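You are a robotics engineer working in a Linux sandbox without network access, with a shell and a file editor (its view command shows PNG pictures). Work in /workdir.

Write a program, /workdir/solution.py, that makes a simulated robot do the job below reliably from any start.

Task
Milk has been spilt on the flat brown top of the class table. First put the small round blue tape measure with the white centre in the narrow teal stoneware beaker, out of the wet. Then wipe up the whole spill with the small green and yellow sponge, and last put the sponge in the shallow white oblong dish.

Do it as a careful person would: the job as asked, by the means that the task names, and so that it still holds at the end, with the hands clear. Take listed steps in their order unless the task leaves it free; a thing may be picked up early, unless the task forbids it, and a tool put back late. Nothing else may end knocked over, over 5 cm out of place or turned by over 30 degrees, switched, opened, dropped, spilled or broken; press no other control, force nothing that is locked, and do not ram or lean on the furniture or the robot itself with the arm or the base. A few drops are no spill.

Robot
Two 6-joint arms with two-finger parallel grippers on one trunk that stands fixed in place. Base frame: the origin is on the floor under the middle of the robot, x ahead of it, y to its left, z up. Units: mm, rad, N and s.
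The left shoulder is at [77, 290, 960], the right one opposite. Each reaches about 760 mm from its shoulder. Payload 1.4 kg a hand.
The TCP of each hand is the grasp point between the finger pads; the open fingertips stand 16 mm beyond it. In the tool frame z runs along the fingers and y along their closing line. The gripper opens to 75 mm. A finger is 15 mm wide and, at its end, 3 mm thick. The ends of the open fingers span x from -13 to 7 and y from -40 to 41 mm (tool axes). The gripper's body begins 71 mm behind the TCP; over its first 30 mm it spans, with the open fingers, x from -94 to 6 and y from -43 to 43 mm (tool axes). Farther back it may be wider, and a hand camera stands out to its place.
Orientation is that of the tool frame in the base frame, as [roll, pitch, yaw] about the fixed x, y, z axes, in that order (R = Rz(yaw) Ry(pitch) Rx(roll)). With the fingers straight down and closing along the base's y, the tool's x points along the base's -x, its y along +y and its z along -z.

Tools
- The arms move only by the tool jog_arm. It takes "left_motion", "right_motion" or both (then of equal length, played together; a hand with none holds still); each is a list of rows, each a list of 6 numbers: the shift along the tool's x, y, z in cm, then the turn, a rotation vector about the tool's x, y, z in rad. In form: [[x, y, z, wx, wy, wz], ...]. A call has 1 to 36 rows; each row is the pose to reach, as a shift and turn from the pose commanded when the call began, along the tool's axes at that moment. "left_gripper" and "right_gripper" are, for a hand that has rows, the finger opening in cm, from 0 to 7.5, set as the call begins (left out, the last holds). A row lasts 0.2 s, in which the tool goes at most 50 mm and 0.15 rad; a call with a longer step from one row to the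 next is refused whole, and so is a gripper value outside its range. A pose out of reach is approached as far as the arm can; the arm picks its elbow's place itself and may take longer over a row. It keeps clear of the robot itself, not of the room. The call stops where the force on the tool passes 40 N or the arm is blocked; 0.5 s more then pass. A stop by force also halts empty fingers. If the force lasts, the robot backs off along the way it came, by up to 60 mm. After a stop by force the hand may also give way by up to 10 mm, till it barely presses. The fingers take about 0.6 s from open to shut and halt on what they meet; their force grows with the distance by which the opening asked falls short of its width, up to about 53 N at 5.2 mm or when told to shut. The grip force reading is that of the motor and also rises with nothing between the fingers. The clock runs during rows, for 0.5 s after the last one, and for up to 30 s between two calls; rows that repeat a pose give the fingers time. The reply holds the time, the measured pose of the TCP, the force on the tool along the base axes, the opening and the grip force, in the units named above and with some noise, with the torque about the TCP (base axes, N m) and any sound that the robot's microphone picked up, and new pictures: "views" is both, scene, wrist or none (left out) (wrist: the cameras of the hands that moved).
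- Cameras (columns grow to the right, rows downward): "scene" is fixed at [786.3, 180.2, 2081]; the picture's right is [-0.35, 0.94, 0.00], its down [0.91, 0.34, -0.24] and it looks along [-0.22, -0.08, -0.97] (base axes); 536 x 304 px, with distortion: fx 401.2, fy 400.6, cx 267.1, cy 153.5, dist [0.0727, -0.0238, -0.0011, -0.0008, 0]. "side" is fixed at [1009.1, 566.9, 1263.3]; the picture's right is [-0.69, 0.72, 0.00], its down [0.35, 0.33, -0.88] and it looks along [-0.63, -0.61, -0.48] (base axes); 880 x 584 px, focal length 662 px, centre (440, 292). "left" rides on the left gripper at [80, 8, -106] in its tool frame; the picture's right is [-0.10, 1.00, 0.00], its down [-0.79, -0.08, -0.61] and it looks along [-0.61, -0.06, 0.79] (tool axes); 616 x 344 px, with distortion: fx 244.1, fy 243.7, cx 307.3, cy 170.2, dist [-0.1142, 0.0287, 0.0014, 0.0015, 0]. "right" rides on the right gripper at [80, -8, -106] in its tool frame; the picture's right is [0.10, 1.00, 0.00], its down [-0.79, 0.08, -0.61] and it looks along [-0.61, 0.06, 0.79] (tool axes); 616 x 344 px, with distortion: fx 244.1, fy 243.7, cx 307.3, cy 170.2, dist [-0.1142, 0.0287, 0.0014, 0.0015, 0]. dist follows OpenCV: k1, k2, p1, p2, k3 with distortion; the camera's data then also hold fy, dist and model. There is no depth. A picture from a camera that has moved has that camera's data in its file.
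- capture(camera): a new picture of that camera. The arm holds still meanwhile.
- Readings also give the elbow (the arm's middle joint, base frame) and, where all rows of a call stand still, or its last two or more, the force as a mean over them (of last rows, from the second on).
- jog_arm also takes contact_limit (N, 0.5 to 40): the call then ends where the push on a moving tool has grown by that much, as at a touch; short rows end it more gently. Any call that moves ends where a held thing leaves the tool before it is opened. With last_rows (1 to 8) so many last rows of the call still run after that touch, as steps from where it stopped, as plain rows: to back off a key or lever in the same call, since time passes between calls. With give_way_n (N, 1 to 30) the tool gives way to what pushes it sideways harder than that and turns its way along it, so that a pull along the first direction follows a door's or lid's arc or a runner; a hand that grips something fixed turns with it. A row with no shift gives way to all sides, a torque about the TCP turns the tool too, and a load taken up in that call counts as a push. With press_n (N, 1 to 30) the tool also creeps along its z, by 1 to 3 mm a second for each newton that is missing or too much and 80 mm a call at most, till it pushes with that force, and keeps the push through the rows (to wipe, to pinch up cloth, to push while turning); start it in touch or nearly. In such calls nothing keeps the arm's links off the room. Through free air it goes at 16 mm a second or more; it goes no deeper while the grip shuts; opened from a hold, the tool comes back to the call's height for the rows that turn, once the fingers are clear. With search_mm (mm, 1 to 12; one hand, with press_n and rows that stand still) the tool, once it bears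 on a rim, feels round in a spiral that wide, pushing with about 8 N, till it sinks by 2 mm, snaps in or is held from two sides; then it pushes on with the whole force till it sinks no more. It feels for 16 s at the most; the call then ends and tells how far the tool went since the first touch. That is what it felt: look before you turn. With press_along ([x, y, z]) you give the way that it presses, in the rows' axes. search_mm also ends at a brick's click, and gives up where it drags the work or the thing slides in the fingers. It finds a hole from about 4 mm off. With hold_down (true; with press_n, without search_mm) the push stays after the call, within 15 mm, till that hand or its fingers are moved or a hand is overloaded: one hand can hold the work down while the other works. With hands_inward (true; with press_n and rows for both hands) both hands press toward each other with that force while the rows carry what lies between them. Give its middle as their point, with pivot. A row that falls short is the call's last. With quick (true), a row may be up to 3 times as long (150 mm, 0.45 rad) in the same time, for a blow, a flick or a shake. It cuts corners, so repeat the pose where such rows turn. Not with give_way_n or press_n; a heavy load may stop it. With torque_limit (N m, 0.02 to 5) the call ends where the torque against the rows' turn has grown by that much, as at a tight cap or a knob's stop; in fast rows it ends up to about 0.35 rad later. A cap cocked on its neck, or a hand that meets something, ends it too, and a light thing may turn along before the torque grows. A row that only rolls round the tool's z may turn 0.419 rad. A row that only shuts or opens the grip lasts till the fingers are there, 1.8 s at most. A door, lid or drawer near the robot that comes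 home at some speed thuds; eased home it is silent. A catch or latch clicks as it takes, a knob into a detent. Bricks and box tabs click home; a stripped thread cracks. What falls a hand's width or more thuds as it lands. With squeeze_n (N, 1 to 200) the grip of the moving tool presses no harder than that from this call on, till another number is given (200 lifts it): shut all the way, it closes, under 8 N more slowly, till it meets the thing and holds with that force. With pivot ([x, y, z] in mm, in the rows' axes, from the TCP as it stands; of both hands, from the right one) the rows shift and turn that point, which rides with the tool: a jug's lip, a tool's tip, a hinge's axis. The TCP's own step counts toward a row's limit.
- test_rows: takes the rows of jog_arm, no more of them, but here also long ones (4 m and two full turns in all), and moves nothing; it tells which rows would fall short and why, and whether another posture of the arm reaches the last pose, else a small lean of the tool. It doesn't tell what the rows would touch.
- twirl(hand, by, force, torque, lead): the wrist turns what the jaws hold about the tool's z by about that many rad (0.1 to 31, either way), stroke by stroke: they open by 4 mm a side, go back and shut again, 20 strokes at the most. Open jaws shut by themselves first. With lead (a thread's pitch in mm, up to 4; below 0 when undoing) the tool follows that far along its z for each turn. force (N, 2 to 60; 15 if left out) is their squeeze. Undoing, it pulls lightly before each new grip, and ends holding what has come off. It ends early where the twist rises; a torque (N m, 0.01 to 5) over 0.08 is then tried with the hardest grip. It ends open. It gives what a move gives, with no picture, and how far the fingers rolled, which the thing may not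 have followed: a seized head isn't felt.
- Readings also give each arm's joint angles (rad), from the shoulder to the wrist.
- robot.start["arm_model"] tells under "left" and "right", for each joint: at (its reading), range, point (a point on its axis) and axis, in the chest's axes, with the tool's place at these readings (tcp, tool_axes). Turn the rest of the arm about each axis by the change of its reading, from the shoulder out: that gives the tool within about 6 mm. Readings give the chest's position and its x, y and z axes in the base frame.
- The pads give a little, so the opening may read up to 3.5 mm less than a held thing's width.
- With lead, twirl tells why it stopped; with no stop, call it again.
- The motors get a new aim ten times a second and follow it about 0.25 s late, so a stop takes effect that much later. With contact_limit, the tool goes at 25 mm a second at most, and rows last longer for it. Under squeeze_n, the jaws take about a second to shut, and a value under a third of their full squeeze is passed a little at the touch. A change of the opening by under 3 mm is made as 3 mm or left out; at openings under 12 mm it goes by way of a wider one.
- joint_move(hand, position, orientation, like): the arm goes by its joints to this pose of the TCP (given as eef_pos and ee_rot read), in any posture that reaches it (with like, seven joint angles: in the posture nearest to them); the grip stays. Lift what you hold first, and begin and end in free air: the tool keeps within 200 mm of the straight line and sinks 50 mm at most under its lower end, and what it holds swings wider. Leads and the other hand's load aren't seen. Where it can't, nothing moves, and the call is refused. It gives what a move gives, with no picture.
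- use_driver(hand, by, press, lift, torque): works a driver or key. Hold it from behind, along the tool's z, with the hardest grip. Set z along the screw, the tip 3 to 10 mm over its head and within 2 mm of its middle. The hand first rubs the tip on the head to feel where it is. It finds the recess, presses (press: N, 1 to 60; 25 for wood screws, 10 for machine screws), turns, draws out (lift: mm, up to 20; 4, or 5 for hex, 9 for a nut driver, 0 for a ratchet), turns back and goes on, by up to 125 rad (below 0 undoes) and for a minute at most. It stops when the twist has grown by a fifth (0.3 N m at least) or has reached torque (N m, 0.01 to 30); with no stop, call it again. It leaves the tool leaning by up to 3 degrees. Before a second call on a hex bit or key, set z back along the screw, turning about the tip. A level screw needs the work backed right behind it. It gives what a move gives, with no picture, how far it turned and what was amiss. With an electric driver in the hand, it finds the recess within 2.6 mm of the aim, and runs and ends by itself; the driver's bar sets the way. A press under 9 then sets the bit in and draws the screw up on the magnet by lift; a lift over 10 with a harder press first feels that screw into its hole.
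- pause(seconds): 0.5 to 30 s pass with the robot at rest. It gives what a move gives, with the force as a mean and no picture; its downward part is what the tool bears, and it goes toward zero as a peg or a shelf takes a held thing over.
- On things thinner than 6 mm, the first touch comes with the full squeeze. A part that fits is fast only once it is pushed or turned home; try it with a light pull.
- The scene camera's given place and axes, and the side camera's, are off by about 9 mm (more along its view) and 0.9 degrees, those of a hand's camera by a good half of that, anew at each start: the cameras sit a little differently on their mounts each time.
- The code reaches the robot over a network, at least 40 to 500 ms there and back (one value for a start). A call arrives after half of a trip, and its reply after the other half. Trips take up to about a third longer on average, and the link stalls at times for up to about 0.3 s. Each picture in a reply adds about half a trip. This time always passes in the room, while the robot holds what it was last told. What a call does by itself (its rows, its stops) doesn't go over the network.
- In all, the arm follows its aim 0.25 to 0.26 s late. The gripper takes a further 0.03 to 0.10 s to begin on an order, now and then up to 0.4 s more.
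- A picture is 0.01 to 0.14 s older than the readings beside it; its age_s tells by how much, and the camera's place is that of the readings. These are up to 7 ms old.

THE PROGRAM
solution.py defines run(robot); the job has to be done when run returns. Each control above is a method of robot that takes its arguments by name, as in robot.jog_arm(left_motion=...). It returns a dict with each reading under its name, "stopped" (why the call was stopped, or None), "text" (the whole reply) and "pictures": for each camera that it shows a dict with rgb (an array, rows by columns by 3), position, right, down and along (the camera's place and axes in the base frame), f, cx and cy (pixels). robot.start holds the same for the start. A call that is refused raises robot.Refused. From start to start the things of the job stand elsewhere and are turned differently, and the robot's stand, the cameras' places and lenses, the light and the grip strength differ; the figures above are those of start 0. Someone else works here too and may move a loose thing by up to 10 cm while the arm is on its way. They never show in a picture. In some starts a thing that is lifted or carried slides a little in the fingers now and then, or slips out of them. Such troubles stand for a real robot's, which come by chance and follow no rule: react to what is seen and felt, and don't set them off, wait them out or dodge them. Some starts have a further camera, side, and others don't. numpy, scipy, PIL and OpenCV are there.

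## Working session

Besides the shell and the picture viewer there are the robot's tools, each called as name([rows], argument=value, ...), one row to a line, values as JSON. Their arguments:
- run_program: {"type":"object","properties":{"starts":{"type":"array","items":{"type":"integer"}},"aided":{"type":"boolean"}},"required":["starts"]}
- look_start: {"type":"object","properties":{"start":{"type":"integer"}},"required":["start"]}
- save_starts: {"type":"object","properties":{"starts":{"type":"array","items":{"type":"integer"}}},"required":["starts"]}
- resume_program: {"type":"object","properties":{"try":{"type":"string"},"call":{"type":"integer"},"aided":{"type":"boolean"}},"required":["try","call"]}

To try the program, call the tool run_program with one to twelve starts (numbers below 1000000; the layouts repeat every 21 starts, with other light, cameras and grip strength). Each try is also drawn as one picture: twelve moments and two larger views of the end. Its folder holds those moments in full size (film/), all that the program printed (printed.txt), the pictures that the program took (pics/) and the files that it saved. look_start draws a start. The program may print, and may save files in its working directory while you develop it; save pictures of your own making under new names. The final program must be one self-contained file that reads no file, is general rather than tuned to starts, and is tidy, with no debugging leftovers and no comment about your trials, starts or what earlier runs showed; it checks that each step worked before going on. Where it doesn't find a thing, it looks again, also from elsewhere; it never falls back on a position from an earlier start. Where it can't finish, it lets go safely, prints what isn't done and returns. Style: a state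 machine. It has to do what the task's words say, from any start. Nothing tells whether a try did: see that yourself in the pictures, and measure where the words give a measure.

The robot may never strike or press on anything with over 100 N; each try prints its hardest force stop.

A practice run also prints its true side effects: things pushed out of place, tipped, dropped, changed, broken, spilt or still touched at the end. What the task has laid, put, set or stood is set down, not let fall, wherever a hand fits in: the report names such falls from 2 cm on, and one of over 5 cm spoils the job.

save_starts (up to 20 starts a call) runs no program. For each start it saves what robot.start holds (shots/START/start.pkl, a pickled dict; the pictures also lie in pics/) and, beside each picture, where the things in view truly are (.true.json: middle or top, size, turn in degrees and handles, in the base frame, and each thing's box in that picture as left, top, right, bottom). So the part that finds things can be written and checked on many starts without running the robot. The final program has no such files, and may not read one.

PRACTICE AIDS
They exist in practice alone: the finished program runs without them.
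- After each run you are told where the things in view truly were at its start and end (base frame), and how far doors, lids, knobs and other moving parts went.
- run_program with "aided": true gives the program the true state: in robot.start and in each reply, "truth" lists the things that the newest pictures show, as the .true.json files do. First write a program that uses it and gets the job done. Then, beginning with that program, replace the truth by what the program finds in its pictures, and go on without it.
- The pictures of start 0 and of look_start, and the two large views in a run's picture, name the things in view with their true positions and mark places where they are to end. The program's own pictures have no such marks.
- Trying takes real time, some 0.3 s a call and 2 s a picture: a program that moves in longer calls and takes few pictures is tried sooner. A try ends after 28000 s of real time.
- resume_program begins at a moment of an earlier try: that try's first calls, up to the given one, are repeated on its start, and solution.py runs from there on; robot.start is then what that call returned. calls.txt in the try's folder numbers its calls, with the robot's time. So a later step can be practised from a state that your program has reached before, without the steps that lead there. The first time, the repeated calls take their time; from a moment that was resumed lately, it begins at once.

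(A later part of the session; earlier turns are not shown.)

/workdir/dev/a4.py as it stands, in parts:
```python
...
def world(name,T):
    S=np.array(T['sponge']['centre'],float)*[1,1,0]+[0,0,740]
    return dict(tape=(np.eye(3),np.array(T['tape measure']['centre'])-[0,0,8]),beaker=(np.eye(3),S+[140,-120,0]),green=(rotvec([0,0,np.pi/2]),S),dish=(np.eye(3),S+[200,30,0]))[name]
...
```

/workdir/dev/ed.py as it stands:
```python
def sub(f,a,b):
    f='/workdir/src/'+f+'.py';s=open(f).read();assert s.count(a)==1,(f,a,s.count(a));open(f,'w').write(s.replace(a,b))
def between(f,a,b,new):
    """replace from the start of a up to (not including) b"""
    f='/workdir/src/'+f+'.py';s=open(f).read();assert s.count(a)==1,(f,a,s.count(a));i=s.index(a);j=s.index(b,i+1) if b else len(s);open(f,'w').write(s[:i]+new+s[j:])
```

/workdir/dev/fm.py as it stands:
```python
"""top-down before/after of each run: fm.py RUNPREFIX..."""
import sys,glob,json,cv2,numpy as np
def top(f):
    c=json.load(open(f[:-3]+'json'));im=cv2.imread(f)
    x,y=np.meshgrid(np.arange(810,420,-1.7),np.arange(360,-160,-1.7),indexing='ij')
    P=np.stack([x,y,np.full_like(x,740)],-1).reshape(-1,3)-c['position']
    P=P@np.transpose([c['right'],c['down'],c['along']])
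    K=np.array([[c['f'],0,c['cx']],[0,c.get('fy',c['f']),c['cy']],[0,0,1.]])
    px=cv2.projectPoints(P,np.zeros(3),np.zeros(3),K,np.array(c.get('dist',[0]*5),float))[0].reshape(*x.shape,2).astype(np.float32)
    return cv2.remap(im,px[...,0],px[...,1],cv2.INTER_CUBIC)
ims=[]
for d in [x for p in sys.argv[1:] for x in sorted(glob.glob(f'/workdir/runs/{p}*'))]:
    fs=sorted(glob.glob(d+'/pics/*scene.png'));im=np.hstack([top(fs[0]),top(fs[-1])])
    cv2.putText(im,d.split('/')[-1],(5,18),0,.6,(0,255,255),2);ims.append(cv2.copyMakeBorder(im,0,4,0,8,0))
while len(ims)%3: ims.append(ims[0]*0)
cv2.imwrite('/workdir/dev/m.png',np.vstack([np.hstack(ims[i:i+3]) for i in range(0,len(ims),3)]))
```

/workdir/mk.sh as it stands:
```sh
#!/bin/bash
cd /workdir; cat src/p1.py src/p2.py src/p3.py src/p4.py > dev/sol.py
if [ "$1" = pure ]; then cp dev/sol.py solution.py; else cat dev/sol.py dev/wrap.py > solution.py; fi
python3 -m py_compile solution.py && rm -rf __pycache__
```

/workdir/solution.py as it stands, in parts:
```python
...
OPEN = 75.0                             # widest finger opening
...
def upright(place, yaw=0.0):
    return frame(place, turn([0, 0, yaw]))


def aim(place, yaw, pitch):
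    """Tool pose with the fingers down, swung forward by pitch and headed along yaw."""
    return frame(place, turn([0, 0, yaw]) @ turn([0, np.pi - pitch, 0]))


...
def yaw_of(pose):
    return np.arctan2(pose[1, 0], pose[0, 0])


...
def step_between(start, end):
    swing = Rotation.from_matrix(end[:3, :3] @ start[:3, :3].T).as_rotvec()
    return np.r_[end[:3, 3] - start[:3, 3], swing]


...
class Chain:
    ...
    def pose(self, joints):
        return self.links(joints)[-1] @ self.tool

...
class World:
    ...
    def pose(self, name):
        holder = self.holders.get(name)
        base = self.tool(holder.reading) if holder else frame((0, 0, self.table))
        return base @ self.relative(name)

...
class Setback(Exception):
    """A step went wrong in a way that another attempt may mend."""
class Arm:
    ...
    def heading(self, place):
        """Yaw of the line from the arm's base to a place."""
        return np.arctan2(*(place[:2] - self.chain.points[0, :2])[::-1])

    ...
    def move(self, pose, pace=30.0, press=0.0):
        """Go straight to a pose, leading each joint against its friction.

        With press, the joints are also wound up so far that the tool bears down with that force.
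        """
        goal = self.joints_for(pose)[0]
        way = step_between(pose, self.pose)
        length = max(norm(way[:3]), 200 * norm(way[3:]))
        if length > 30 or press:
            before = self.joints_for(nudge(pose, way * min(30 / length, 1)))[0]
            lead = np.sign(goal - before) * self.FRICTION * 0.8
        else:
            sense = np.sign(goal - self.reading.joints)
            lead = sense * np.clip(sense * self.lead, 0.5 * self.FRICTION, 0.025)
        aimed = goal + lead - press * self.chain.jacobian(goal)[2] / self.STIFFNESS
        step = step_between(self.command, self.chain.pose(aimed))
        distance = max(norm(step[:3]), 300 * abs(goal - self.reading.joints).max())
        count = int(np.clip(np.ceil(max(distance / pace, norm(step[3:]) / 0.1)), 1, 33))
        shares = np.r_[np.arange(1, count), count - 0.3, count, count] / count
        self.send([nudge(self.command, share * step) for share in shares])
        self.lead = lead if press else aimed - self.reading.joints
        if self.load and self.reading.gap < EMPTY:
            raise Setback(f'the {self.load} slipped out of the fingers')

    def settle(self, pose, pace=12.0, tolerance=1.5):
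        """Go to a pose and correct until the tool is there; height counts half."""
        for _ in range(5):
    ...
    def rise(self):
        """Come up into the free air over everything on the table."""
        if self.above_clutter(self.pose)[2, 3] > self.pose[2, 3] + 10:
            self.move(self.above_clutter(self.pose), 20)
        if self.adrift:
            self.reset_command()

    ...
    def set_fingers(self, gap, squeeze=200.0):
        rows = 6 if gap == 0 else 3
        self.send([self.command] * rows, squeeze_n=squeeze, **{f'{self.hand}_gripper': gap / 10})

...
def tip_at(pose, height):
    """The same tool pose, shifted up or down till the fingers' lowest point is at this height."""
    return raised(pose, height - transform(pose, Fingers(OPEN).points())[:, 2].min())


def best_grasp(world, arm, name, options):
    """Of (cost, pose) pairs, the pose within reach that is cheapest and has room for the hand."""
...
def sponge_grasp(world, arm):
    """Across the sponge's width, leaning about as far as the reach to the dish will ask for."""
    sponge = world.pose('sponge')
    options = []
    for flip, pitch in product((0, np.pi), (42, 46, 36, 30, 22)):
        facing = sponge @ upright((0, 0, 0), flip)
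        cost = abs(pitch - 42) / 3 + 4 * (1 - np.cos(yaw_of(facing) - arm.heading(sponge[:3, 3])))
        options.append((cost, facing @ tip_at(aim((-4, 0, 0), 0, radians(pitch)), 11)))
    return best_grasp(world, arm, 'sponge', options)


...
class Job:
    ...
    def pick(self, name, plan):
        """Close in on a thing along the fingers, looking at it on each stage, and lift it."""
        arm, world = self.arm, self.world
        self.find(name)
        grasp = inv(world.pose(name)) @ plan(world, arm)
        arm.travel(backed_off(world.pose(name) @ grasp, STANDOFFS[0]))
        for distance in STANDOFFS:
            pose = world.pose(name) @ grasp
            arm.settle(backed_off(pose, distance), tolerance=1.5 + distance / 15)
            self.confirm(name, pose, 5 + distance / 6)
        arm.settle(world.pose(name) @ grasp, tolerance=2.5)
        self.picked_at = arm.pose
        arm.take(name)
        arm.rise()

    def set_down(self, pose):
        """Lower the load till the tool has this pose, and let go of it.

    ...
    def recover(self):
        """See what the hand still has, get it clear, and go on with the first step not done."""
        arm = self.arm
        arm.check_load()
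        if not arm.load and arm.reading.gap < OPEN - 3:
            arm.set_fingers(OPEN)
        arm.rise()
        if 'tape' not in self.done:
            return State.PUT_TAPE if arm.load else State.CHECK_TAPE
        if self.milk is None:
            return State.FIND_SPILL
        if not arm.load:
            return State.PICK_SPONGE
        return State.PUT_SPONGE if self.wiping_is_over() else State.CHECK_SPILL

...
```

```bash
cd /workdir/dev && python3 - <<'E'
from ed import *
sub('p3',"""            raise Setback(f'the {self.load} slipped out of the fingers')
""","""            raise Setback(f'the {self.load} slipped out of the fingers')
        if norm(step_between(self.pose, pose)[:3]) > (60 if press else 35):
            raise Setback(f'the {self.hand} arm fell short')
""")
between('p4',"    sponge = world.pose('sponge')\n    options = []","    return best_grasp(world, arm, 'sponge'","""    sponge, options = world.pose('sponge'), []
    for flip, pitch in product((0, np.pi), (42, 46, 36, 30, 22)):
        facing = sponge @ upright((0, 0, 0), flip)
        outward = np.cos(yaw_of(facing) - arm.heading(sponge[:3, 3]))
        if outward > -0.2:
            cost = abs(pitch - 42) / 3 - 4 * outward
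            options.append((cost, facing @ tip_at(aim((-4, 0, 0), 0, radians(pitch)), 11)))
""")
E
cd .. && ./mk.sh pure && sed -n '/^# -* the arms/,$p' solution.py | sed -n '1,175p'
```

```text
# ---------------------------------------------------------------- the arms

class Setback(Exception):
    """A step went wrong in a way that another attempt may mend."""


class Arm:
    """One arm, moved to true poses in spite of its soft and sticky joints."""
    FRICTION = radians([0.17, 0.65, 0.35, 0.25, 0.4, 0.3])        # by which each joint trails
    STIFFNESS = 1000 * np.array([75.0, 70, 70, 11, 11, 9])        # N mm / rad
    ELBOW, LEAST_BEND = 2, 0.65
    GRIPS = {'tape': (25, 47, 57), 'sponge': (15, EMPTY, 66)}     # squeeze, and range of opening

    def __init__(self, robot, world, hand):
        self.robot, self.world, self.hand = robot, world, hand
        self.chain, self.side = world.chains[hand], 1 if hand == 'left' else -1
        self.reading = Reading.of(robot.start, hand, self.chain)
        self.command = self.reading.tool
        self.lead = np.zeros(6)     # by how much the joints' commands are ahead of them
        self.adrift = False         # a stop has left the commanded pose uncertain
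        self.load = None

    @property
    def pose(self):
        return self.world.tool(self.reading)

    def heading(self, place):
        """Yaw of the line from the arm's base to a place."""
        return np.arctan2(*(place[:2] - self.chain.points[0, :2])[::-1])

    def joints_for(self, pose):
        offsets = self.world.part(f'{self.hand} joints')
        joints, miss = self.chain.solve(pose, self.chain.rest + offsets, offsets)
        return joints - offsets, miss

    def reaches(self, *poses):
        solutions = (self.joints_for(pose) for pose in poses)
        return all(miss < 1 and joints[self.ELBOW] > self.LEAST_BEND for joints, miss in solutions)

    def send(self, poses, **options):
        """Play commanded poses, and check that nothing stopped the arm."""
        rows = [step_between(np.eye(4), inv(self.command) @ pose) * np.repeat([0.1, 1], 3)
                for pose in poses]
        reply = self.robot.jog_arm(**{f'{self.hand}_motion': np.array(rows).tolist()}, **options)
        self.reading = Reading.of(reply, self.hand, self.chain)
        self.command = poses[-1]
        if reply['stopped']:
            self.command, self.adrift = self.reading.tool, True
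            raise Setback(f'the {self.hand} arm stopped: {reply["stopped"]}')
        return reply

    def reset_command(self):
        """Make the pose that the tool has its commanded one, by a move that names it outright."""
        tool, like = self.reading.tool, np.zeros(7)
        like[self.chain.used] = self.reading.joints
        angles = Rotation.from_matrix(tool[:3, :3]).as_euler('xyz')
        self.adrift = False
        reply = self.robot.joint_move(hand=self.hand, position=tool[:3, 3].tolist(),
                                      orientation=angles.tolist(), like=like.tolist())
        self.command, self.reading = tool, Reading.of(reply, self.hand, self.chain)

    def move(self, pose, pace=30.0, press=0.0):
        """Go straight to a pose, leading each joint against its friction.

        With press, the joints are also wound up so far that the tool bears down with that force.
        """
        goal = self.joints_for(pose)[0]
        way = step_between(pose, self.pose)
        length = max(norm(way[:3]), 200 * norm(way[3:]))
        if length > 30 or press:
            before = self.joints_for(nudge(pose, way * min(30 / length, 1)))[0]
            lead = np.sign(goal - before) * self.FRICTION * 0.8
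        else:
            sense = np.sign(goal - self.reading.joints)
            lead = sense * np.clip(sense * self.lead, 0.5 * self.FRICTION, 0.025)
        aimed = goal + lead - press * self.chain.jacobian(goal)[2] / self.STIFFNESS
        step = step_between(self.command, self.chain.pose(aimed))
        distance = max(norm(step[:3]), 300 * abs(goal - self.reading.joints).max())
        count = int(np.clip(np.ceil(max(distance / pace, norm(step[3:]) / 0.1)), 1, 33))
        shares = np.r_[np.arange(1, count), count - 0.3, count, count] / count
        self.send([nudge(self.command, share * step) for share in shares])
        self.lead = lead if press else aimed - self.reading.joints
        if self.load and self.reading.gap < EMPTY:
            raise Setback(f'the {self.load} slipped out of the fingers')
        if norm(step_between(self.pose, pose)[:3]) > (60 if press else 35):
            raise Setback(f'the {self.hand} arm fell short')

    def settle(self, pose, pace=12.0, tolerance=1.5):
        """Go to a pose and correct until the tool is there; height counts half."""
        for _ in range(5):
            if norm(step_between(self.pose, pose)[:3] * (1, 1, 0.5)) < tolerance:
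                break
            self.move(pose, pace)

    def descend(self, pose):
        """Come down to a pose in short moves, since sticky joints give way with a jerk."""
        for _ in range(4):
            height = self.pose[2, 3] - pose[2, 3]
            if height < 5:
                break
            self.move(raised(pose, height / 2 if height > 16 else 0), 5)

    def above_clutter(self, pose):
        return raised(pose, max(self.world.table + CLUTTER_HEIGHT + 30 - pose[2, 3], 0))

    def rise(self):
        """Come up into the free air over everything on the table."""
        if self.above_clutter(self.pose)[2, 3] > self.pose[2, 3] + 10:
            self.move(self.above_clutter(self.pose), 20)
        if self.adrift:
            self.reset_command()

    def travel(self, pose):
        """Go to a pose by a way that passes over everything on the table."""
        self.rise()
        self.move(self.above_clutter(pose))
        if self.above_clutter(pose)[2, 3] > pose[2, 3] + 1:
            self.move(pose, 20)

    def park(self):
        home = aim((330, self.side * 330, self.world.table + 240), 0, 0)
        if norm(step_between(self.pose, home)[:3]) > 30:
            self.travel(home)

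    def set_fingers(self, gap, squeeze=200.0):
        rows = 6 if gap == 0 else 3
        self.send([self.command] * rows, squeeze_n=squeeze, **{f'{self.hand}_gripper': gap / 10})

    def grip(self, name):
        """Shut the fingers as hard as suits this thing, and tell whether they have it."""
        squeeze, narrowest, widest = self.GRIPS[name]
        self.set_fingers(0, squeeze)
        return narrowest < self.reading.gap < widest

    def check_load(self):
        """Grip the load again; if it is gone, expect it on the table below."""
        if self.load and not self.grip(self.load) and self.reading.gap < EMPTY:
            name, self.load = self.load, None
            pose = self.world.pose(name)
            self.world.place(name, upright(pose[:3, 3] * (1, 1, 0), yaw_of(pose)), FALLEN)
            self.world.fallen.add(name)

    def take(self, name):
        if not self.grip(name):
            self.set_fingers(OPEN)
            raise Setback(f'the fingers missed the {name}')
        held = inv(self.pose) @ self.world.pose(name)
        held = held @ upright((0, 0, 0), np.pi * (held[0, 0] > 0))    # its x away from the camera
        held[1, 3] = 0
        self.world.place(name, held, IN_HAND, holder=self)
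        self.load = name

    def release(self, gap):
        """Open the fingers this far; the thing is then expected where it was held."""
        name, self.load = self.load, None
        self.world.place(name, raised(self.world.pose(name), -self.world.table), spread(6, 5))
        self.world.fallen.add(name)
        self.set_fingers(gap)

    def holding(self, pose):
        """The tool's pose at which its load has this pose."""
        return pose @ inv(self.world.relative(self.load))


# ---------------------------------------------------------------- planning

def tip_at(pose, height):
    """The same tool pose, shifted up or down till the fingers' lowest point is at this height."""
    return raised(pose, height - transform(pose, Fingers(OPEN).points())[:, 2].min())


def best_grasp(world, arm, name, options):
    """Of (cost, pose) pairs, the pose within reach that is cheapest and has room for the hand."""
    costs, grasps = zip(*options)
    fingers = np.r_[Fingers(OPEN).points(), Fingers(2 * TAPE_RADIUS).points()]
```

```bash
cd /workdir/dev && python3 - <<'E'
from ed import *
sub('p4',"""        if not arm.load and arm.reading.gap < OPEN - 3:
            arm.set_fingers(OPEN)
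        arm.rise()
""","""        arm.rise()
        if not arm.load and arm.reading.gap < OPEN - 3:
            arm.set_fingers(OPEN)
""")
sub('p3',"    ELBOW, LEAST_BEND = 2, 0.65\n","    ELBOW, LEAST_BEND = 2, 0.65                                   # keeps it from stretching out\n")
E
cd .. && ./mk.sh pure && sed -n '/^# -* the job/,$p' solution.py; awk 'length>100{print FNR": "length}' solution.py; wc -l solution.py
```

```text
# ---------------------------------------------------------------- the job

class State(Enum):
    SURVEY = auto()
    PICK_TAPE = auto()
    PUT_TAPE = auto()
    CHECK_TAPE = auto()
    FIND_SPILL = auto()
    PICK_SPONGE = auto()
    WIPE = auto()
    CHECK_SPILL = auto()
    PUT_SPONGE = auto()
    CHECK_SPONGE = auto()
    RECOVER = auto()
    GIVE_UP = auto()
    FINISH = auto()


class Job:
    """The state machine: each state is the method of its name, which returns the next state."""
    STEPS = {'tape': 'the tape measure is not in the beaker',
             'milk': 'the milk is not wiped up',
             'sponge': 'the sponge is not in the dish'}
    VISITS = 14     # to any one state, before the job is given up
    WIPES = 3

    def __init__(self, robot):
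        start = robot.start
        chest = frame(start['chest position'], np.transpose(start['chest axes']))
        self.robot = robot
        self.world = World({hand: Chain(start['arm_model'][hand], chest) for hand in HANDS})
        self.arms = {hand: Arm(robot, self.world, hand) for hand in HANDS}
        self.arm = self.arms['right']    # the one at work
        self.milk = None                 # outline of the spill
        self.picked_at = None            # tool pose at which the load was taken up
        self.missed_at = dict.fromkeys(SHAPES, np.inf)    # where a close look missed a thing
        self.done = set()
        self.wipes = 0

    def run(self):
        state, visits = State.SURVEY, Counter()
        ending = {State.GIVE_UP: State.FINISH, State.FINISH: None}
        while state:
            visits[state] += 1
            if visits[state] > self.VISITS:
                state = State.GIVE_UP
            try:
                state = getattr(self, state.name.lower())()
            except (Setback, self.robot.Refused, LinAlgError, cv2.error) as trouble:
                print(f'{state.name}: {trouble}')
                state = ending.get(state, State.RECOVER)
        for step, complaint in self.STEPS.items():
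            if step not in self.done:
                print(f'Not done: {complaint}.')

    # ---- looking

    def look(self, *wanted):
        """Take a picture with the working hand; tell which things it shows."""
        arm = self.arm
        reply = arm.send([arm.command], views='wrist')
        return self.world.observe(Picture(arm.hand, reply, arm.reading), wanted)

    def look_down(self, *wanted):
        """The same with the camera over the scene."""
        return self.world.observe(Picture('scene', self.robot.capture(camera='scene')), wanted)

    def unknown(self):
        return [name for name in SHAPES if name not in self.world.anchors and name not in self.done]

    def park(self, but=None):
        for arm in self.arms.values():
            if arm is not but:
                arm.park()

    def work_at(self, *places):
        """Make the arm on the side of these places the working one, and park the other."""
        self.arm = self.arms['left' if np.mean([place[1] for place in places]) > 0 else 'right']
        self.park(but=self.arm)

    def roam(self, near=None):
        """Bring the hand's camera to one viewpoint after another: round near, then all over."""
        arm = self.arm
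        views = [((x, arm.side * y), 0, 0) for y, x in product((80, 250, -80, -250), (620, 470))]
        if near is not None:
            aside = arm.side if arm.load == 'sponge' else 0
            views = [(near, 0, aside), (near, 0.5, -aside), (near, -0.5, aside)] + views
        for spot, swing, side in views:
            pose = viewpoint(self.world, arm, spot, swing, side)
            if pose is not None:
                arm.travel(pose)
                yield

    def find(self, name):
        """Look for a thing from ever more places, and at last from above the scene."""
        near = self.world.pose(name)[:2, 3] if name in self.world.anchors else None
        for _ in self.roam(near):
            if name in self.look(*dict.fromkeys([name] + self.unknown())):
                return
        self.park()
        if name not in self.look_down(name):
            raise Setback(f'the {name} is not to be seen')

    def place_of(self, name):
        if name not in self.world.anchors:
            self.find(name)
        return self.world.pose(name)[:3, 3]

    def confirm(self, name, pose, leeway):
        """Check that a thing is still about where it was when this pose for the tool was planned.

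        One that is hard to make out from close by is trusted once it was found again in its place.
        """
        before = self.world.pose(name)
        if name not in self.look(name) and norm(before[:3, 3] - self.missed_at[name]) > 8:
            self.missed_at[name] = before[:3, 3]
            raise Setback(f'the {name} is not seen where it was')
        moved = self.world.pose(name) @ inv(before)
        if norm((moved @ pose - pose)[:2, 3]) > leeway:
            raise Setback(f'the {name} has moved')

    def pick(self, name, plan):
        """Close in on a thing along the fingers, looking at it on each stage, and lift it."""
        arm, world = self.arm, self.world
        self.find(name)
        grasp = inv(world.pose(name)) @ plan(world, arm)
        arm.travel(backed_off(world.pose(name) @ grasp, STANDOFFS[0]))
        for distance in STANDOFFS:
            pose = world.pose(name) @ grasp
            arm.settle(backed_off(pose, distance), tolerance=1.5 + distance / 15)
            self.confirm(name, pose, 5 + distance / 6)
        arm.settle(world.pose(name) @ grasp, tolerance=2.5)
        self.picked_at = arm.pose
        arm.take(name)
        arm.rise()

    def set_down(self, pose):
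        """Lower the load till the tool has this pose, and let go of it.

        The fingers draw straight up and shut: if they meet the thing, it has come along.
        """
        arm, name = self.arm, self.arm.load
        arm.settle(raised(pose, 14))
        arm.descend(pose)
        arm.release(OPEN)
        for _ in range(3):
            released = arm.pose
            for height in (15, 30, 45):
                arm.move(raised(released, height), 4)
            stuck = arm.grip(name)
            if stuck:
                arm.move(pose, 6)
            arm.set_fingers(OPEN)
            if not stuck:
                return
        raise Setback(f'the {name} sticks between the fingers')

    # ---- the states

    def survey(self):
        self.world.observe(Picture('scene', self.robot.start), self.unknown())
        for hand, arm in self.arms.items():
            self.world.observe(Picture(hand, self.robot.start, arm.reading), self.unknown())
        self.park(but=self.arm)
        return State.PICK_TAPE

    def pick_tape(self):
        self.work_at(self.place_of('beaker'), self.place_of('tape'))
        self.pick('tape', tape_grasp)
        return State.PUT_TAPE

    def put_tape(self):
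        arm, world = self.arm, self.world
        arm.travel(backed_off(tape_release(world, arm, beaker_pitch(world, arm)), 130))
        if 'beaker' not in self.look('beaker'):
            self.find('beaker')
            raise Setback('the beaker had moved')
        pitch = beaker_pitch(world, arm)
        arm.travel(backed_off(raised(tape_release(world, arm, pitch), 30), 30))
        self.confirm('beaker', arm.pose, 12)
        arm.settle(raised(tape_release(world, arm, pitch), 20), pace=6)
        self.confirm('beaker', arm.pose, 5)
        pose = tape_release(world, arm, pitch)
        arm.descend(pose)
        self.confirm('beaker', pose, 5)
        arm.release(arm.reading.gap + LET_GO)
        world.forget('tape')
        arm.set_fingers(40)
        arm.move(raised(pose, 25), 10)
        arm.move(backed_off(arm.pose, 60))
        arm.set_fingers(OPEN)
        return State.CHECK_TAPE

    def check_tape(self):
        """The tape is in the beaker if its blue shows in the mouth from above."""
        world = self.world
        self.place_of('beaker')
        self.park()
        self.look_down('tape', 'beaker')
        picture = world.recent[-1]
        mouth = transform(world.pose('beaker'), ring(BEAKER_MOUTH, BEAKER_HEIGHT))
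        mouth = picture.silhouette(transform(inv(world.camera(picture)), mouth)) > 0
        blue = blueness(picture.red, picture.blue, picture.light) > 0.12
        if np.sum(blue & mouth) <= 0.1 * np.sum(mouth):
            return State.PICK_TAPE
        world.forget('tape')
        self.done.add('tape')
        return State.FIND_SPILL

    def find_spill(self):
        """The spill is a white patch that lies flat: two viewpoints put it on the same place."""
        world = self.world
        self.work_at(self.place_of('sponge'), self.place_of('dish'))
        self.look_down()
        self.look()
        earlier = world.recent[-2:]
        first = [outline for picture in earlier for outline in world.puddles(picture)[:1]]
        for _ in self.roam(max(first, key=cv2.contourArea).mean(axis=0) if first else None):
            self.look('dish')
            for outline in world.puddles(world.recent[-1])[:1]:
                others = [other for picture in earlier for other in world.puddles(picture)]
                if any(overlap(outline, other) > 0.7 for other in others):
                    self.milk = outline
                    return State.PICK_SPONGE
            earlier.append(world.recent[-1])
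        raise Setback('the spill is not to be seen')

    def pick_sponge(self):
        self.work_at(self.place_of('sponge'), self.place_of('dish'), self.milk.mean(axis=0))
        self.pick('sponge', sponge_grasp)
        return State.PUT_SPONGE if self.wiping_is_over() else State.CHECK_SPILL

    def wiping_is_over(self):
        return 'milk' in self.done or self.wipes == self.WIPES

    def wipe(self):
        arm = self.arm
        lanes = wiping_lanes(self.world, arm, self.milk)
        start = arm.holding(lanes[0][0])
        arm.travel(raised(start, 25))
        arm.move(start, 8, press=WIPING_FORCE)
        drag = np.zeros((2, 3))
        for lane in lanes + lanes[::-1]:
            for end in (1, 0):
                pose = arm.holding(lane[end])
                arm.move(frame(drag[end]) @ pose, 12, press=WIPING_FORCE)
                drag[end, :2] = np.clip(drag[end] + 0.7 * (pose - arm.pose)[:3, 3], -25, 25)[:2]
        arm.move(raised(start, 25), 12)
        self.wipes += 1
        return State.CHECK_SPILL

    def check_spill(self):
        pictures = []
        for side in (-self.arm.side, self.arm.side):
            pose = viewpoint(self.world, self.arm, self.milk.mean(axis=0), side=side)
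            if pose is not None:
                self.arm.travel(pose)
                self.look()
                pictures.append(self.world.recent[-1])
        if self.world.film(pictures, self.milk) < 40 and self.wipes:
            self.done.add('milk')
        return State.PUT_SPONGE if self.wiping_is_over() else State.WIPE

    def put_sponge(self):
        arm, world = self.arm, self.world
        self.find('dish')
        arm.travel(backed_off(raised(sponge_release(world, arm), 70), 30))
        self.confirm('dish', arm.pose, 12)
        self.set_down(sponge_release(world, arm))
        return State.CHECK_SPONGE

    def check_sponge(self):
        next(self.roam(self.place_of('dish')), None)
        seen = self.look('sponge', 'dish')
        self.park()
        seen |= self.look_down('sponge', 'dish')
        for name in ('sponge', 'dish'):
            if name not in seen:
                self.find(name)
        on_dish = inv(self.world.pose('dish')) @ self.world.pose('sponge')
        foot = transform(on_dish, sponge_outline(0))
        if (abs(foot[:, :2]) > np.divide(DISH_INSIDE, 2) + 3).any():
            raise Setback('the sponge does not lie inside the dish')
        self.done.add('sponge')
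        return State.FINISH

    def recover(self):
        """See what the hand still has, get it clear, and go on with the first step not done."""
        arm = self.arm
        arm.check_load()
        arm.rise()
        if not arm.load and arm.reading.gap < OPEN - 3:
            arm.set_fingers(OPEN)
        if 'tape' not in self.done:
            return State.PUT_TAPE if arm.load else State.CHECK_TAPE
        if self.milk is None:
            return State.FIND_SPILL
        if not arm.load:
            return State.PICK_SPONGE
        return State.PUT_SPONGE if self.wiping_is_over() else State.CHECK_SPILL

    def give_up(self):
        """Set a load down again where it was taken up."""
        if self.arm.load:
            self.arm.travel(raised(self.picked_at, 20))
            self.set_down(self.picked_at)
        return State.FINISH

    def finish(self):
        self.park()


def run(robot):
    Job(robot).run()
1314 solution.py
```

```bash
cd /workdir && cp solution.py dev/final_a.py && grep -c "truth\|pickle\|open(" solution.py
```

```text
0
```

run_program(starts=[1000,1001,1002,1003,1004,1005,1006,1007,1008,1009,1010,1011])

```text
start 1000: the program ran to its end; ended at 204 s after 96 calls; force stops 0; side effects: none; picture: runs/024_start1000/film.png
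truly, at the start (base frame, mm): tape measure middle [407.0, -185.0, 748.0], turned 120.0 degrees; stoneware beaker middle [650.0, -50.0, 783.0], turned 0.0 degrees; sponge middle [510.0, 70.0, 756.0]; wool soap dish top [710.0, 100.0, 746.0], turned 0.0 degrees; cotton reel middle [479.0, -67.0, 763.0], turned -25.0 degrees; punch needle pack middle [552.0, -211.0, 752.0], turned -35.0 degrees; marker pen middle [585.0, -73.0, 749.0], turned -60.0 degrees; yarn ball middle [674.0, -175.0, 780.0], turned 10.0 degrees
truly, at the end (base frame, mm): tape measure middle [650.0, -50.0, 758.0], turned 119.0 degrees; stoneware beaker middle [650.0, -50.0, 783.0], turned 0.0 degrees; sponge middle [711.0, 98.0, 762.0]; wool soap dish top [710.0, 100.0, 746.0], turned 0.0 degrees; punch needle pack middle [552.0, -211.0, 752.0], turned -35.0 degrees; cotton reel middle [479.0, -67.0, 763.0], turned -25.0 degrees; yarn ball middle [699.0, -285.0, 780.0], turned -15.0 degrees; marker pen middle [585.0, -73.0, 749.0], turned -60.0 degrees; yarn ball middle [674.0, -175.0, 780.0], turned 10.0 degrees
truly, parts that move: straw mobile turns from -90 (shut) to 90 (open) degrees: 0 at the start, 0 to 0 on the way, 0 at the end

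start 1001: the program ran to its end; ended at 203 s after 93 calls; force stops 0; side effects: none; picture: runs/024_start1001/film.png
truly, at the start (base frame, mm): tape measure middle [406.0, -180.0, 748.0], turned -39.0 degrees; stoneware beaker middle [650.0, -50.0, 783.0], turned 0.0 degrees; sponge middle [510.0, 70.0, 756.0]; wool soap dish top [710.0, 100.0, 746.0], turned 0.0 degrees; cotton reel middle [479.0, -67.0, 763.0], turned -25.0 degrees; punch needle pack middle [552.0, -211.0, 752.0], turned -35.0 degrees
truly, at the end (base frame, mm): tape measure middle [651.0, -50.0, 759.0], turned -7.0 degrees; stoneware beaker middle [650.0, -50.0, 783.0], turned 0.0 degrees; sponge middle [706.0, 97.0, 762.0]; wool soap dish top [710.0, 100.0, 746.0], turned 0.0 degrees; punch needle pack middle [552.0, -211.0, 752.0], turned -35.0 degrees; cotton reel middle [479.0, -67.0, 763.0], turned -25.0 degrees; yarn ball middle [699.0, -285.0, 780.0], turned -15.0 degrees; yarn ball middle [674.0, -175.0, 780.0], turned 10.0 degrees; marker pen middle [585.0, -73.0, 749.0], turned -60.0 degrees
truly, parts that move: straw mobile turns from -90 (shut) to 90 (open) degrees: 0 at the start, 0 to 0 on the way, 0 at the end

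start 1002: the program ran to its end; ended at 188 s after 94 calls; force stops 0; side effects: none; picture: runs/024_start1002/film.png
truly, at the start (base frame, mm): tape measure middle [398.0, -177.0, 748.0], turned 59.0 degrees; stoneware beaker middle [650.0, -50.0, 783.0], turned 0.0 degrees; sponge middle [510.0, 70.0, 756.0]; wool soap dish top [710.0, 100.0, 746.0], turned 0.0 degrees; cotton reel middle [479.0, -67.0, 763.0], turned -25.0 degrees; marker pen middle [585.0, -73.0, 749.0], turned -60.0 degrees
truly, at the end (base frame, mm): tape measure middle [650.0, -52.0, 758.0], turned 80.0 degrees; stoneware beaker middle [650.0, -51.0, 783.0], turned -4.0 degrees; sponge middle [708.0, 97.0, 762.0]; wool soap dish top [710.0, 100.0, 746.0], turned 0.0 degrees; punch needle pack middle [552.0, -211.0, 752.0], turned -35.0 degrees; cotton reel middle [479.0, -67.0, 763.0], turned -25.0 degrees; yarn ball middle [699.0, -285.0, 780.0], turned -15.0 degrees; yarn ball middle [674.0, -175.0, 780.0], turned 10.0 degrees; marker pen middle [585.0, -73.0, 749.0], turned -60.0 degrees
truly, parts that move: straw mobile turns from -90 (shut) to 90 (open) degrees: 0 at the start, 0 to 0 on the way, 0 at the end

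start 1003: the program ran to its end; ended at 189 s after 89 calls; force stops 0; side effects: none; picture: runs/024_start1003/film.png
truly, at the start (base frame, mm): tape measure middle [410.0, -185.0, 748.0], turned 8.0 degrees; stoneware beaker middle [650.0, -50.0, 783.0], turned 0.0 degrees; sponge middle [510.0, 70.0, 756.0]; wool soap dish top [710.0, 100.0, 746.0], turned 0.0 degrees; cotton reel middle [479.0, -67.0, 763.0], turned -25.0 degrees; punch needle pack middle [552.0, -211.0, 752.0], turned -35.0 degrees
truly, at the end (base frame, mm): tape measure middle [650.0, -51.0, 759.0], turned 12.0 degrees; stoneware beaker middle [650.0, -50.0, 783.0], turned 0.0 degrees; sponge middle [710.0, 96.0, 762.0]; wool soap dish top [710.0, 100.0, 746.0], turned 0.0 degrees; punch needle pack middle [552.0, -211.0, 752.0], turned -35.0 degrees; cotton reel middle [479.0, -67.0, 763.0], turned -25.0 degrees; yarn ball middle [699.0, -285.0, 780.0], turned -15.0 degrees; yarn ball middle [674.0, -175.0, 780.0], turned 10.0 degrees; marker pen middle [585.0, -73.0, 749.0], turned -60.0 degrees
truly, parts that move: straw mobile turns from -90 (shut) to 90 (open) degrees: 0 at the start, 0 to 0 on the way, 0 at the end

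start 1004: the program ran to its end; ended at 217 s after 98 calls; force stops 0; side effects: none; picture: runs/024_start1004/film.png
truly, at the start (base frame, mm): tape measure middle [395.0, -174.0, 748.0], turned 16.0 degrees; stoneware beaker middle [650.0, -50.0, 783.0], turned 0.0 degrees; sponge middle [510.0, 70.0, 756.0]; wool soap dish top [710.0, 100.0, 746.0], turned 0.0 degrees; cotton reel middle [479.0, -67.0, 763.0], turned -25.0 degrees; punch needle pack middle [552.0, -211.0, 752.0], turned -35.0 degrees
truly, at the end (base frame, mm): tape measure middle [650.0, -50.0, 759.0], turned 13.0 degrees; stoneware beaker middle [650.0, -50.0, 783.0], turned 0.0 degrees; sponge middle [703.0, 98.0, 762.0]; wool soap dish top [710.0, 100.0, 746.0], turned 0.0 degrees; punch needle pack middle [552.0, -211.0, 752.0], turned -35.0 degrees; cotton reel middle [479.0, -67.0, 763.0], turned -25.0 degrees; yarn ball middle [699.0, -285.0, 780.0], turned -15.0 degrees; yarn ball middle [674.0, -175.0, 780.0], turned 10.0 degrees; marker pen middle [585.0, -73.0, 749.0], turned -60.0 degrees
truly, parts that move: straw mobile turns from -90 (shut) to 90 (open) degrees: 0 at the start, 0 to 0 on the way, 0 at the end
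PUT_SPONGE: the dish is not seen where it was

start 1005: the program ran to its end; ended at 199 s after 95 calls; force stops 0; side effects: none; picture: runs/024_start1005/film.png
truly, at the start (base frame, mm): tape measure middle [391.0, -172.0, 748.0], turned 94.0 degrees; stoneware beaker middle [650.0, -50.0, 783.0], turned 0.0 degrees; sponge middle [510.0, 70.0, 756.0]; wool soap dish top [710.0, 100.0, 746.0], turned 0.0 degrees; cotton reel middle [479.0, -67.0, 763.0], turned -25.0 degrees; marker pen middle [585.0, -73.0, 749.0], turned -60.0 degrees; punch needle pack middle [552.0, -211.0, 752.0], turned -35.0 degrees
truly, at the end (base frame, mm): tape measure middle [650.0, -50.0, 759.0], turned 93.0 degrees; stoneware beaker middle [650.0, -50.0, 783.0], turned 0.0 degrees; sponge middle [710.0, 96.0, 762.0]; wool soap dish top [710.0, 100.0, 746.0], turned 0.0 degrees; punch needle pack middle [552.0, -211.0, 752.0], turned -35.0 degrees; cotton reel middle [479.0, -67.0, 763.0], turned -25.0 degrees; yarn ball middle [699.0, -285.0, 780.0], turned -15.0 degrees; yarn ball middle [674.0, -175.0, 780.0], turned 10.0 degrees; marker pen middle [585.0, -73.0, 749.0], turned -60.0 degrees
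truly, parts that move: straw mobile turns from -90 (shut) to 90 (open) degrees: 0 at the start, 0 to 0 on the way, 0 at the end

start 1006: the program ran to its end; ended at 208 s after 90 calls; force stops 0; side effects: none; picture: runs/024_start1006/film.png
truly, at the start (base frame, mm): tape measure middle [395.0, -239.0, 748.0], turned 162.0 degrees; stoneware beaker middle [650.0, -100.0, 783.0], turned 0.0 degrees; sponge middle [510.0, 20.0, 756.0]; wool soap dish top [710.0, 50.0, 746.0], turned 0.0 degrees; cotton reel middle [479.0, -117.0, 763.0], turned -25.0 degrees; punch needle pack middle [552.0, -261.0, 752.0], turned -35.0 degrees; marker pen middle [585.0, -123.0, 749.0], turned -60.0 degrees
truly, at the end (base frame, mm): tape measure middle [650.0, -99.0, 760.0], turned 172.0 degrees; stoneware beaker middle [650.0, -100.0, 783.0], turned 0.0 degrees; sponge middle [705.0, 50.0, 762.0]; wool soap dish top [710.0, 50.0, 746.0], turned 0.0 degrees; punch needle pack middle [552.0, -261.0, 752.0], turned -35.0 degrees; cotton reel middle [479.0, -117.0, 763.0], turned -25.0 degrees; marker pen middle [585.0, -123.0, 749.0], turned -60.0 degrees; yarn ball middle [674.0, -225.0, 780.0], turned 10.0 degrees; yarn ball middle [699.0, -335.0, 780.0], turned -15.0 degrees
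truly, parts that move: straw mobile turns from -90 (shut) to 90 (open) degrees: 0 at the start, 0 to 0 on the way, 0 at the end

start 1007: the program ran to its end; ended at 211 s after 101 calls; force stops 0; side effects: none; picture: runs/024_start1007/film.png
truly, at the start (base frame, mm): tape measure middle [404.0, -177.0, 748.0], turned 93.0 degrees; stoneware beaker middle [650.0, -50.0, 783.0], turned 0.0 degrees; sponge middle [510.0, 70.0, 756.0]; wool soap dish top [710.0, 100.0, 746.0], turned 0.0 degrees; cotton reel middle [479.0, -67.0, 763.0], turned -25.0 degrees
truly, at the end (base frame, mm): tape measure middle [650.0, -50.0, 758.0], turned 98.0 degrees; stoneware beaker middle [650.0, -50.0, 783.0], turned 0.0 degrees; sponge middle [712.0, 97.0, 762.0]; wool soap dish top [710.0, 100.0, 746.0], turned 0.0 degrees; punch needle pack middle [552.0, -211.0, 752.0], turned -35.0 degrees; cotton reel middle [479.0, -67.0, 763.0], turned -25.0 degrees; yarn ball middle [699.0, -285.0, 780.0], turned -15.0 degrees; marker pen middle [585.0, -73.0, 749.0], turned -60.0 degrees; yarn ball middle [674.0, -175.0, 780.0], turned 10.0 degrees
truly, parts that move: straw mobile turns from -90 (shut) to 90 (open) degrees: 0 at the start, 0 to 0 on the way, 0 at the end

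start 1008: the program ran to its end; ended at 204 s after 98 calls; force stops 0; side effects: none; picture: runs/024_start1008/film.png
truly, at the start (base frame, mm): tape measure middle [394.0, -165.0, 748.0], turned -143.0 degrees; stoneware beaker middle [650.0, -50.0, 783.0], turned 0.0 degrees; sponge middle [510.0, 70.0, 756.0]; wool soap dish top [710.0, 100.0, 746.0], turned 0.0 degrees; cotton reel middle [479.0, -67.0, 763.0], turned -25.0 degrees; punch needle pack middle [552.0, -211.0, 752.0], turned -35.0 degrees; marker pen middle [585.0, -73.0, 749.0], turned -60.0 degrees
truly, at the end (base frame, mm): tape measure middle [650.0, -51.0, 759.0], turned -143.0 degrees; stoneware beaker middle [650.0, -50.0, 783.0], turned 0.0 degrees; sponge middle [708.0, 97.0, 762.0]; wool soap dish top [710.0, 100.0, 746.0], turned 0.0 degrees; punch needle pack middle [552.0, -211.0, 752.0], turned -35.0 degrees; cotton reel middle [479.0, -67.0, 763.0], turned -25.0 degrees; yarn ball middle [699.0, -285.0, 780.0], turned -15.0 degrees; yarn ball middle [674.0, -175.0, 780.0], turned 10.0 degrees; marker pen middle [585.0, -73.0, 749.0], turned -60.0 degrees
truly, parts that move: straw mobile turns from -90 (shut) to 90 (open) degrees: 0 at the start, 0 to 0 on the way, 0 at the end

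start 1009: the program ran to its end; ended at 198 s after 94 calls; force stops 0; side effects: none; picture: runs/024_start1009/film.png
truly, at the start (base frame, mm): tape measure middle [408.0, -194.0, 748.0], turned 111.0 degrees; stoneware beaker middle [650.0, -50.0, 783.0], turned 0.0 degrees; sponge middle [510.0, 70.0, 756.0]; wool soap dish top [710.0, 100.0, 746.0], turned 0.0 degrees; cotton reel middle [479.0, -67.0, 763.0], turned -25.0 degrees; punch needle pack middle [552.0, -211.0, 752.0], turned -35.0 degrees
truly, at the end (base frame, mm): tape measure middle [650.0, -50.0, 759.0], turned 115.0 degrees; stoneware beaker middle [650.0, -50.0, 783.0], turned 0.0 degrees; sponge middle [704.0, 95.0, 762.0]; wool soap dish top [710.0, 100.0, 746.0], turned 0.0 degrees; punch needle pack middle [552.0, -211.0, 752.0], turned -35.0 degrees; cotton reel middle [479.0, -67.0, 763.0], turned -25.0 degrees; yarn ball middle [699.0, -285.0, 780.0], turned -15.0 degrees; yarn ball middle [674.0, -175.0, 780.0], turned 10.0 degrees; marker pen middle [585.0, -73.0, 749.0], turned -60.0 degrees
truly, parts that move: straw mobile turns from -90 (shut) to 90 (open) degrees: 0 at the start, 0 to 0 on the way, 0 at the end

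start 1010: the program ran to its end; ended at 210 s after 101 calls; force stops 0; side effects: none; picture: runs/024_start1010/film.png
truly, at the start (base frame, mm): tape measure middle [416.0, -160.0, 748.0], turned -4.0 degrees; stoneware beaker middle [650.0, -50.0, 783.0], turned 0.0 degrees; sponge middle [510.0, 70.0, 756.0]; wool soap dish top [710.0, 100.0, 746.0], turned 0.0 degrees; cotton reel middle [479.0, -67.0, 763.0], turned -25.0 degrees; punch needle pack middle [552.0, -211.0, 752.0], turned -35.0 degrees; marker pen middle [585.0, -73.0, 749.0], turned -60.0 degrees; yarn ball middle [674.0, -175.0, 780.0], turned 10.0 degrees
truly, at the end (base frame, mm): tape measure middle [651.0, -50.0, 760.0], turned 12.0 degrees; stoneware beaker middle [650.0, -50.0, 783.0], turned 0.0 degrees; sponge middle [712.0, 98.0, 762.0]; wool soap dish top [710.0, 100.0, 746.0], turned 0.0 degrees; punch needle pack middle [552.0, -211.0, 752.0], turned -35.0 degrees; cotton reel middle [479.0, -67.0, 763.0], turned -25.0 degrees; yarn ball middle [699.0, -285.0, 780.0], turned -15.0 degrees; yarn ball middle [674.0, -175.0, 780.0], turned 10.0 degrees; marker pen middle [585.0, -73.0, 749.0], turned -60.0 degrees
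truly, parts that move: straw mobile turns from -90 (shut) to 90 (open) degrees: 0 at the start, 0 to 0 on the way, 0 at the end

start 1011: the program ran to its end; ended at 189 s after 92 calls; force stops 0; side effects: none; picture: runs/024_start1011/film.png
truly, at the start (base frame, mm): tape measure middle [398.0, -191.0, 748.0], turned -76.0 degrees; stoneware beaker middle [650.0, -50.0, 783.0], turned 0.0 degrees; sponge middle [510.0, 70.0, 756.0]; wool soap dish top [710.0, 100.0, 746.0], turned 0.0 degrees; cotton reel middle [479.0, -67.0, 763.0], turned -25.0 degrees; punch needle pack middle [552.0, -211.0, 752.0], turned -35.0 degrees
truly, at the end (base frame, mm): tape measure middle [651.0, -50.0, 759.0], turned -88.0 degrees; stoneware beaker middle [650.0, -50.0, 783.0], turned 0.0 degrees; sponge middle [709.0, 98.0, 762.0]; wool soap dish top [710.0, 100.0, 746.0], turned 0.0 degrees; punch needle pack middle [552.0, -211.0, 752.0], turned -35.0 degrees; cotton reel middle [479.0, -67.0, 763.0], turned -25.0 degrees; yarn ball middle [699.0, -285.0, 780.0], turned -15.0 degrees; yarn ball middle [674.0, -175.0, 780.0], turned 10.0 degrees; marker pen middle [585.0, -73.0, 749.0], turned -60.0 degrees
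truly, parts that move: straw mobile turns from -90 (shut) to 90 (open) degrees: 0 at the start, 0 to 0 on the way, 0 at the end
```

```bash
cd /workdir && python3 dev/fm.py 024
```

```text
(no output)
```

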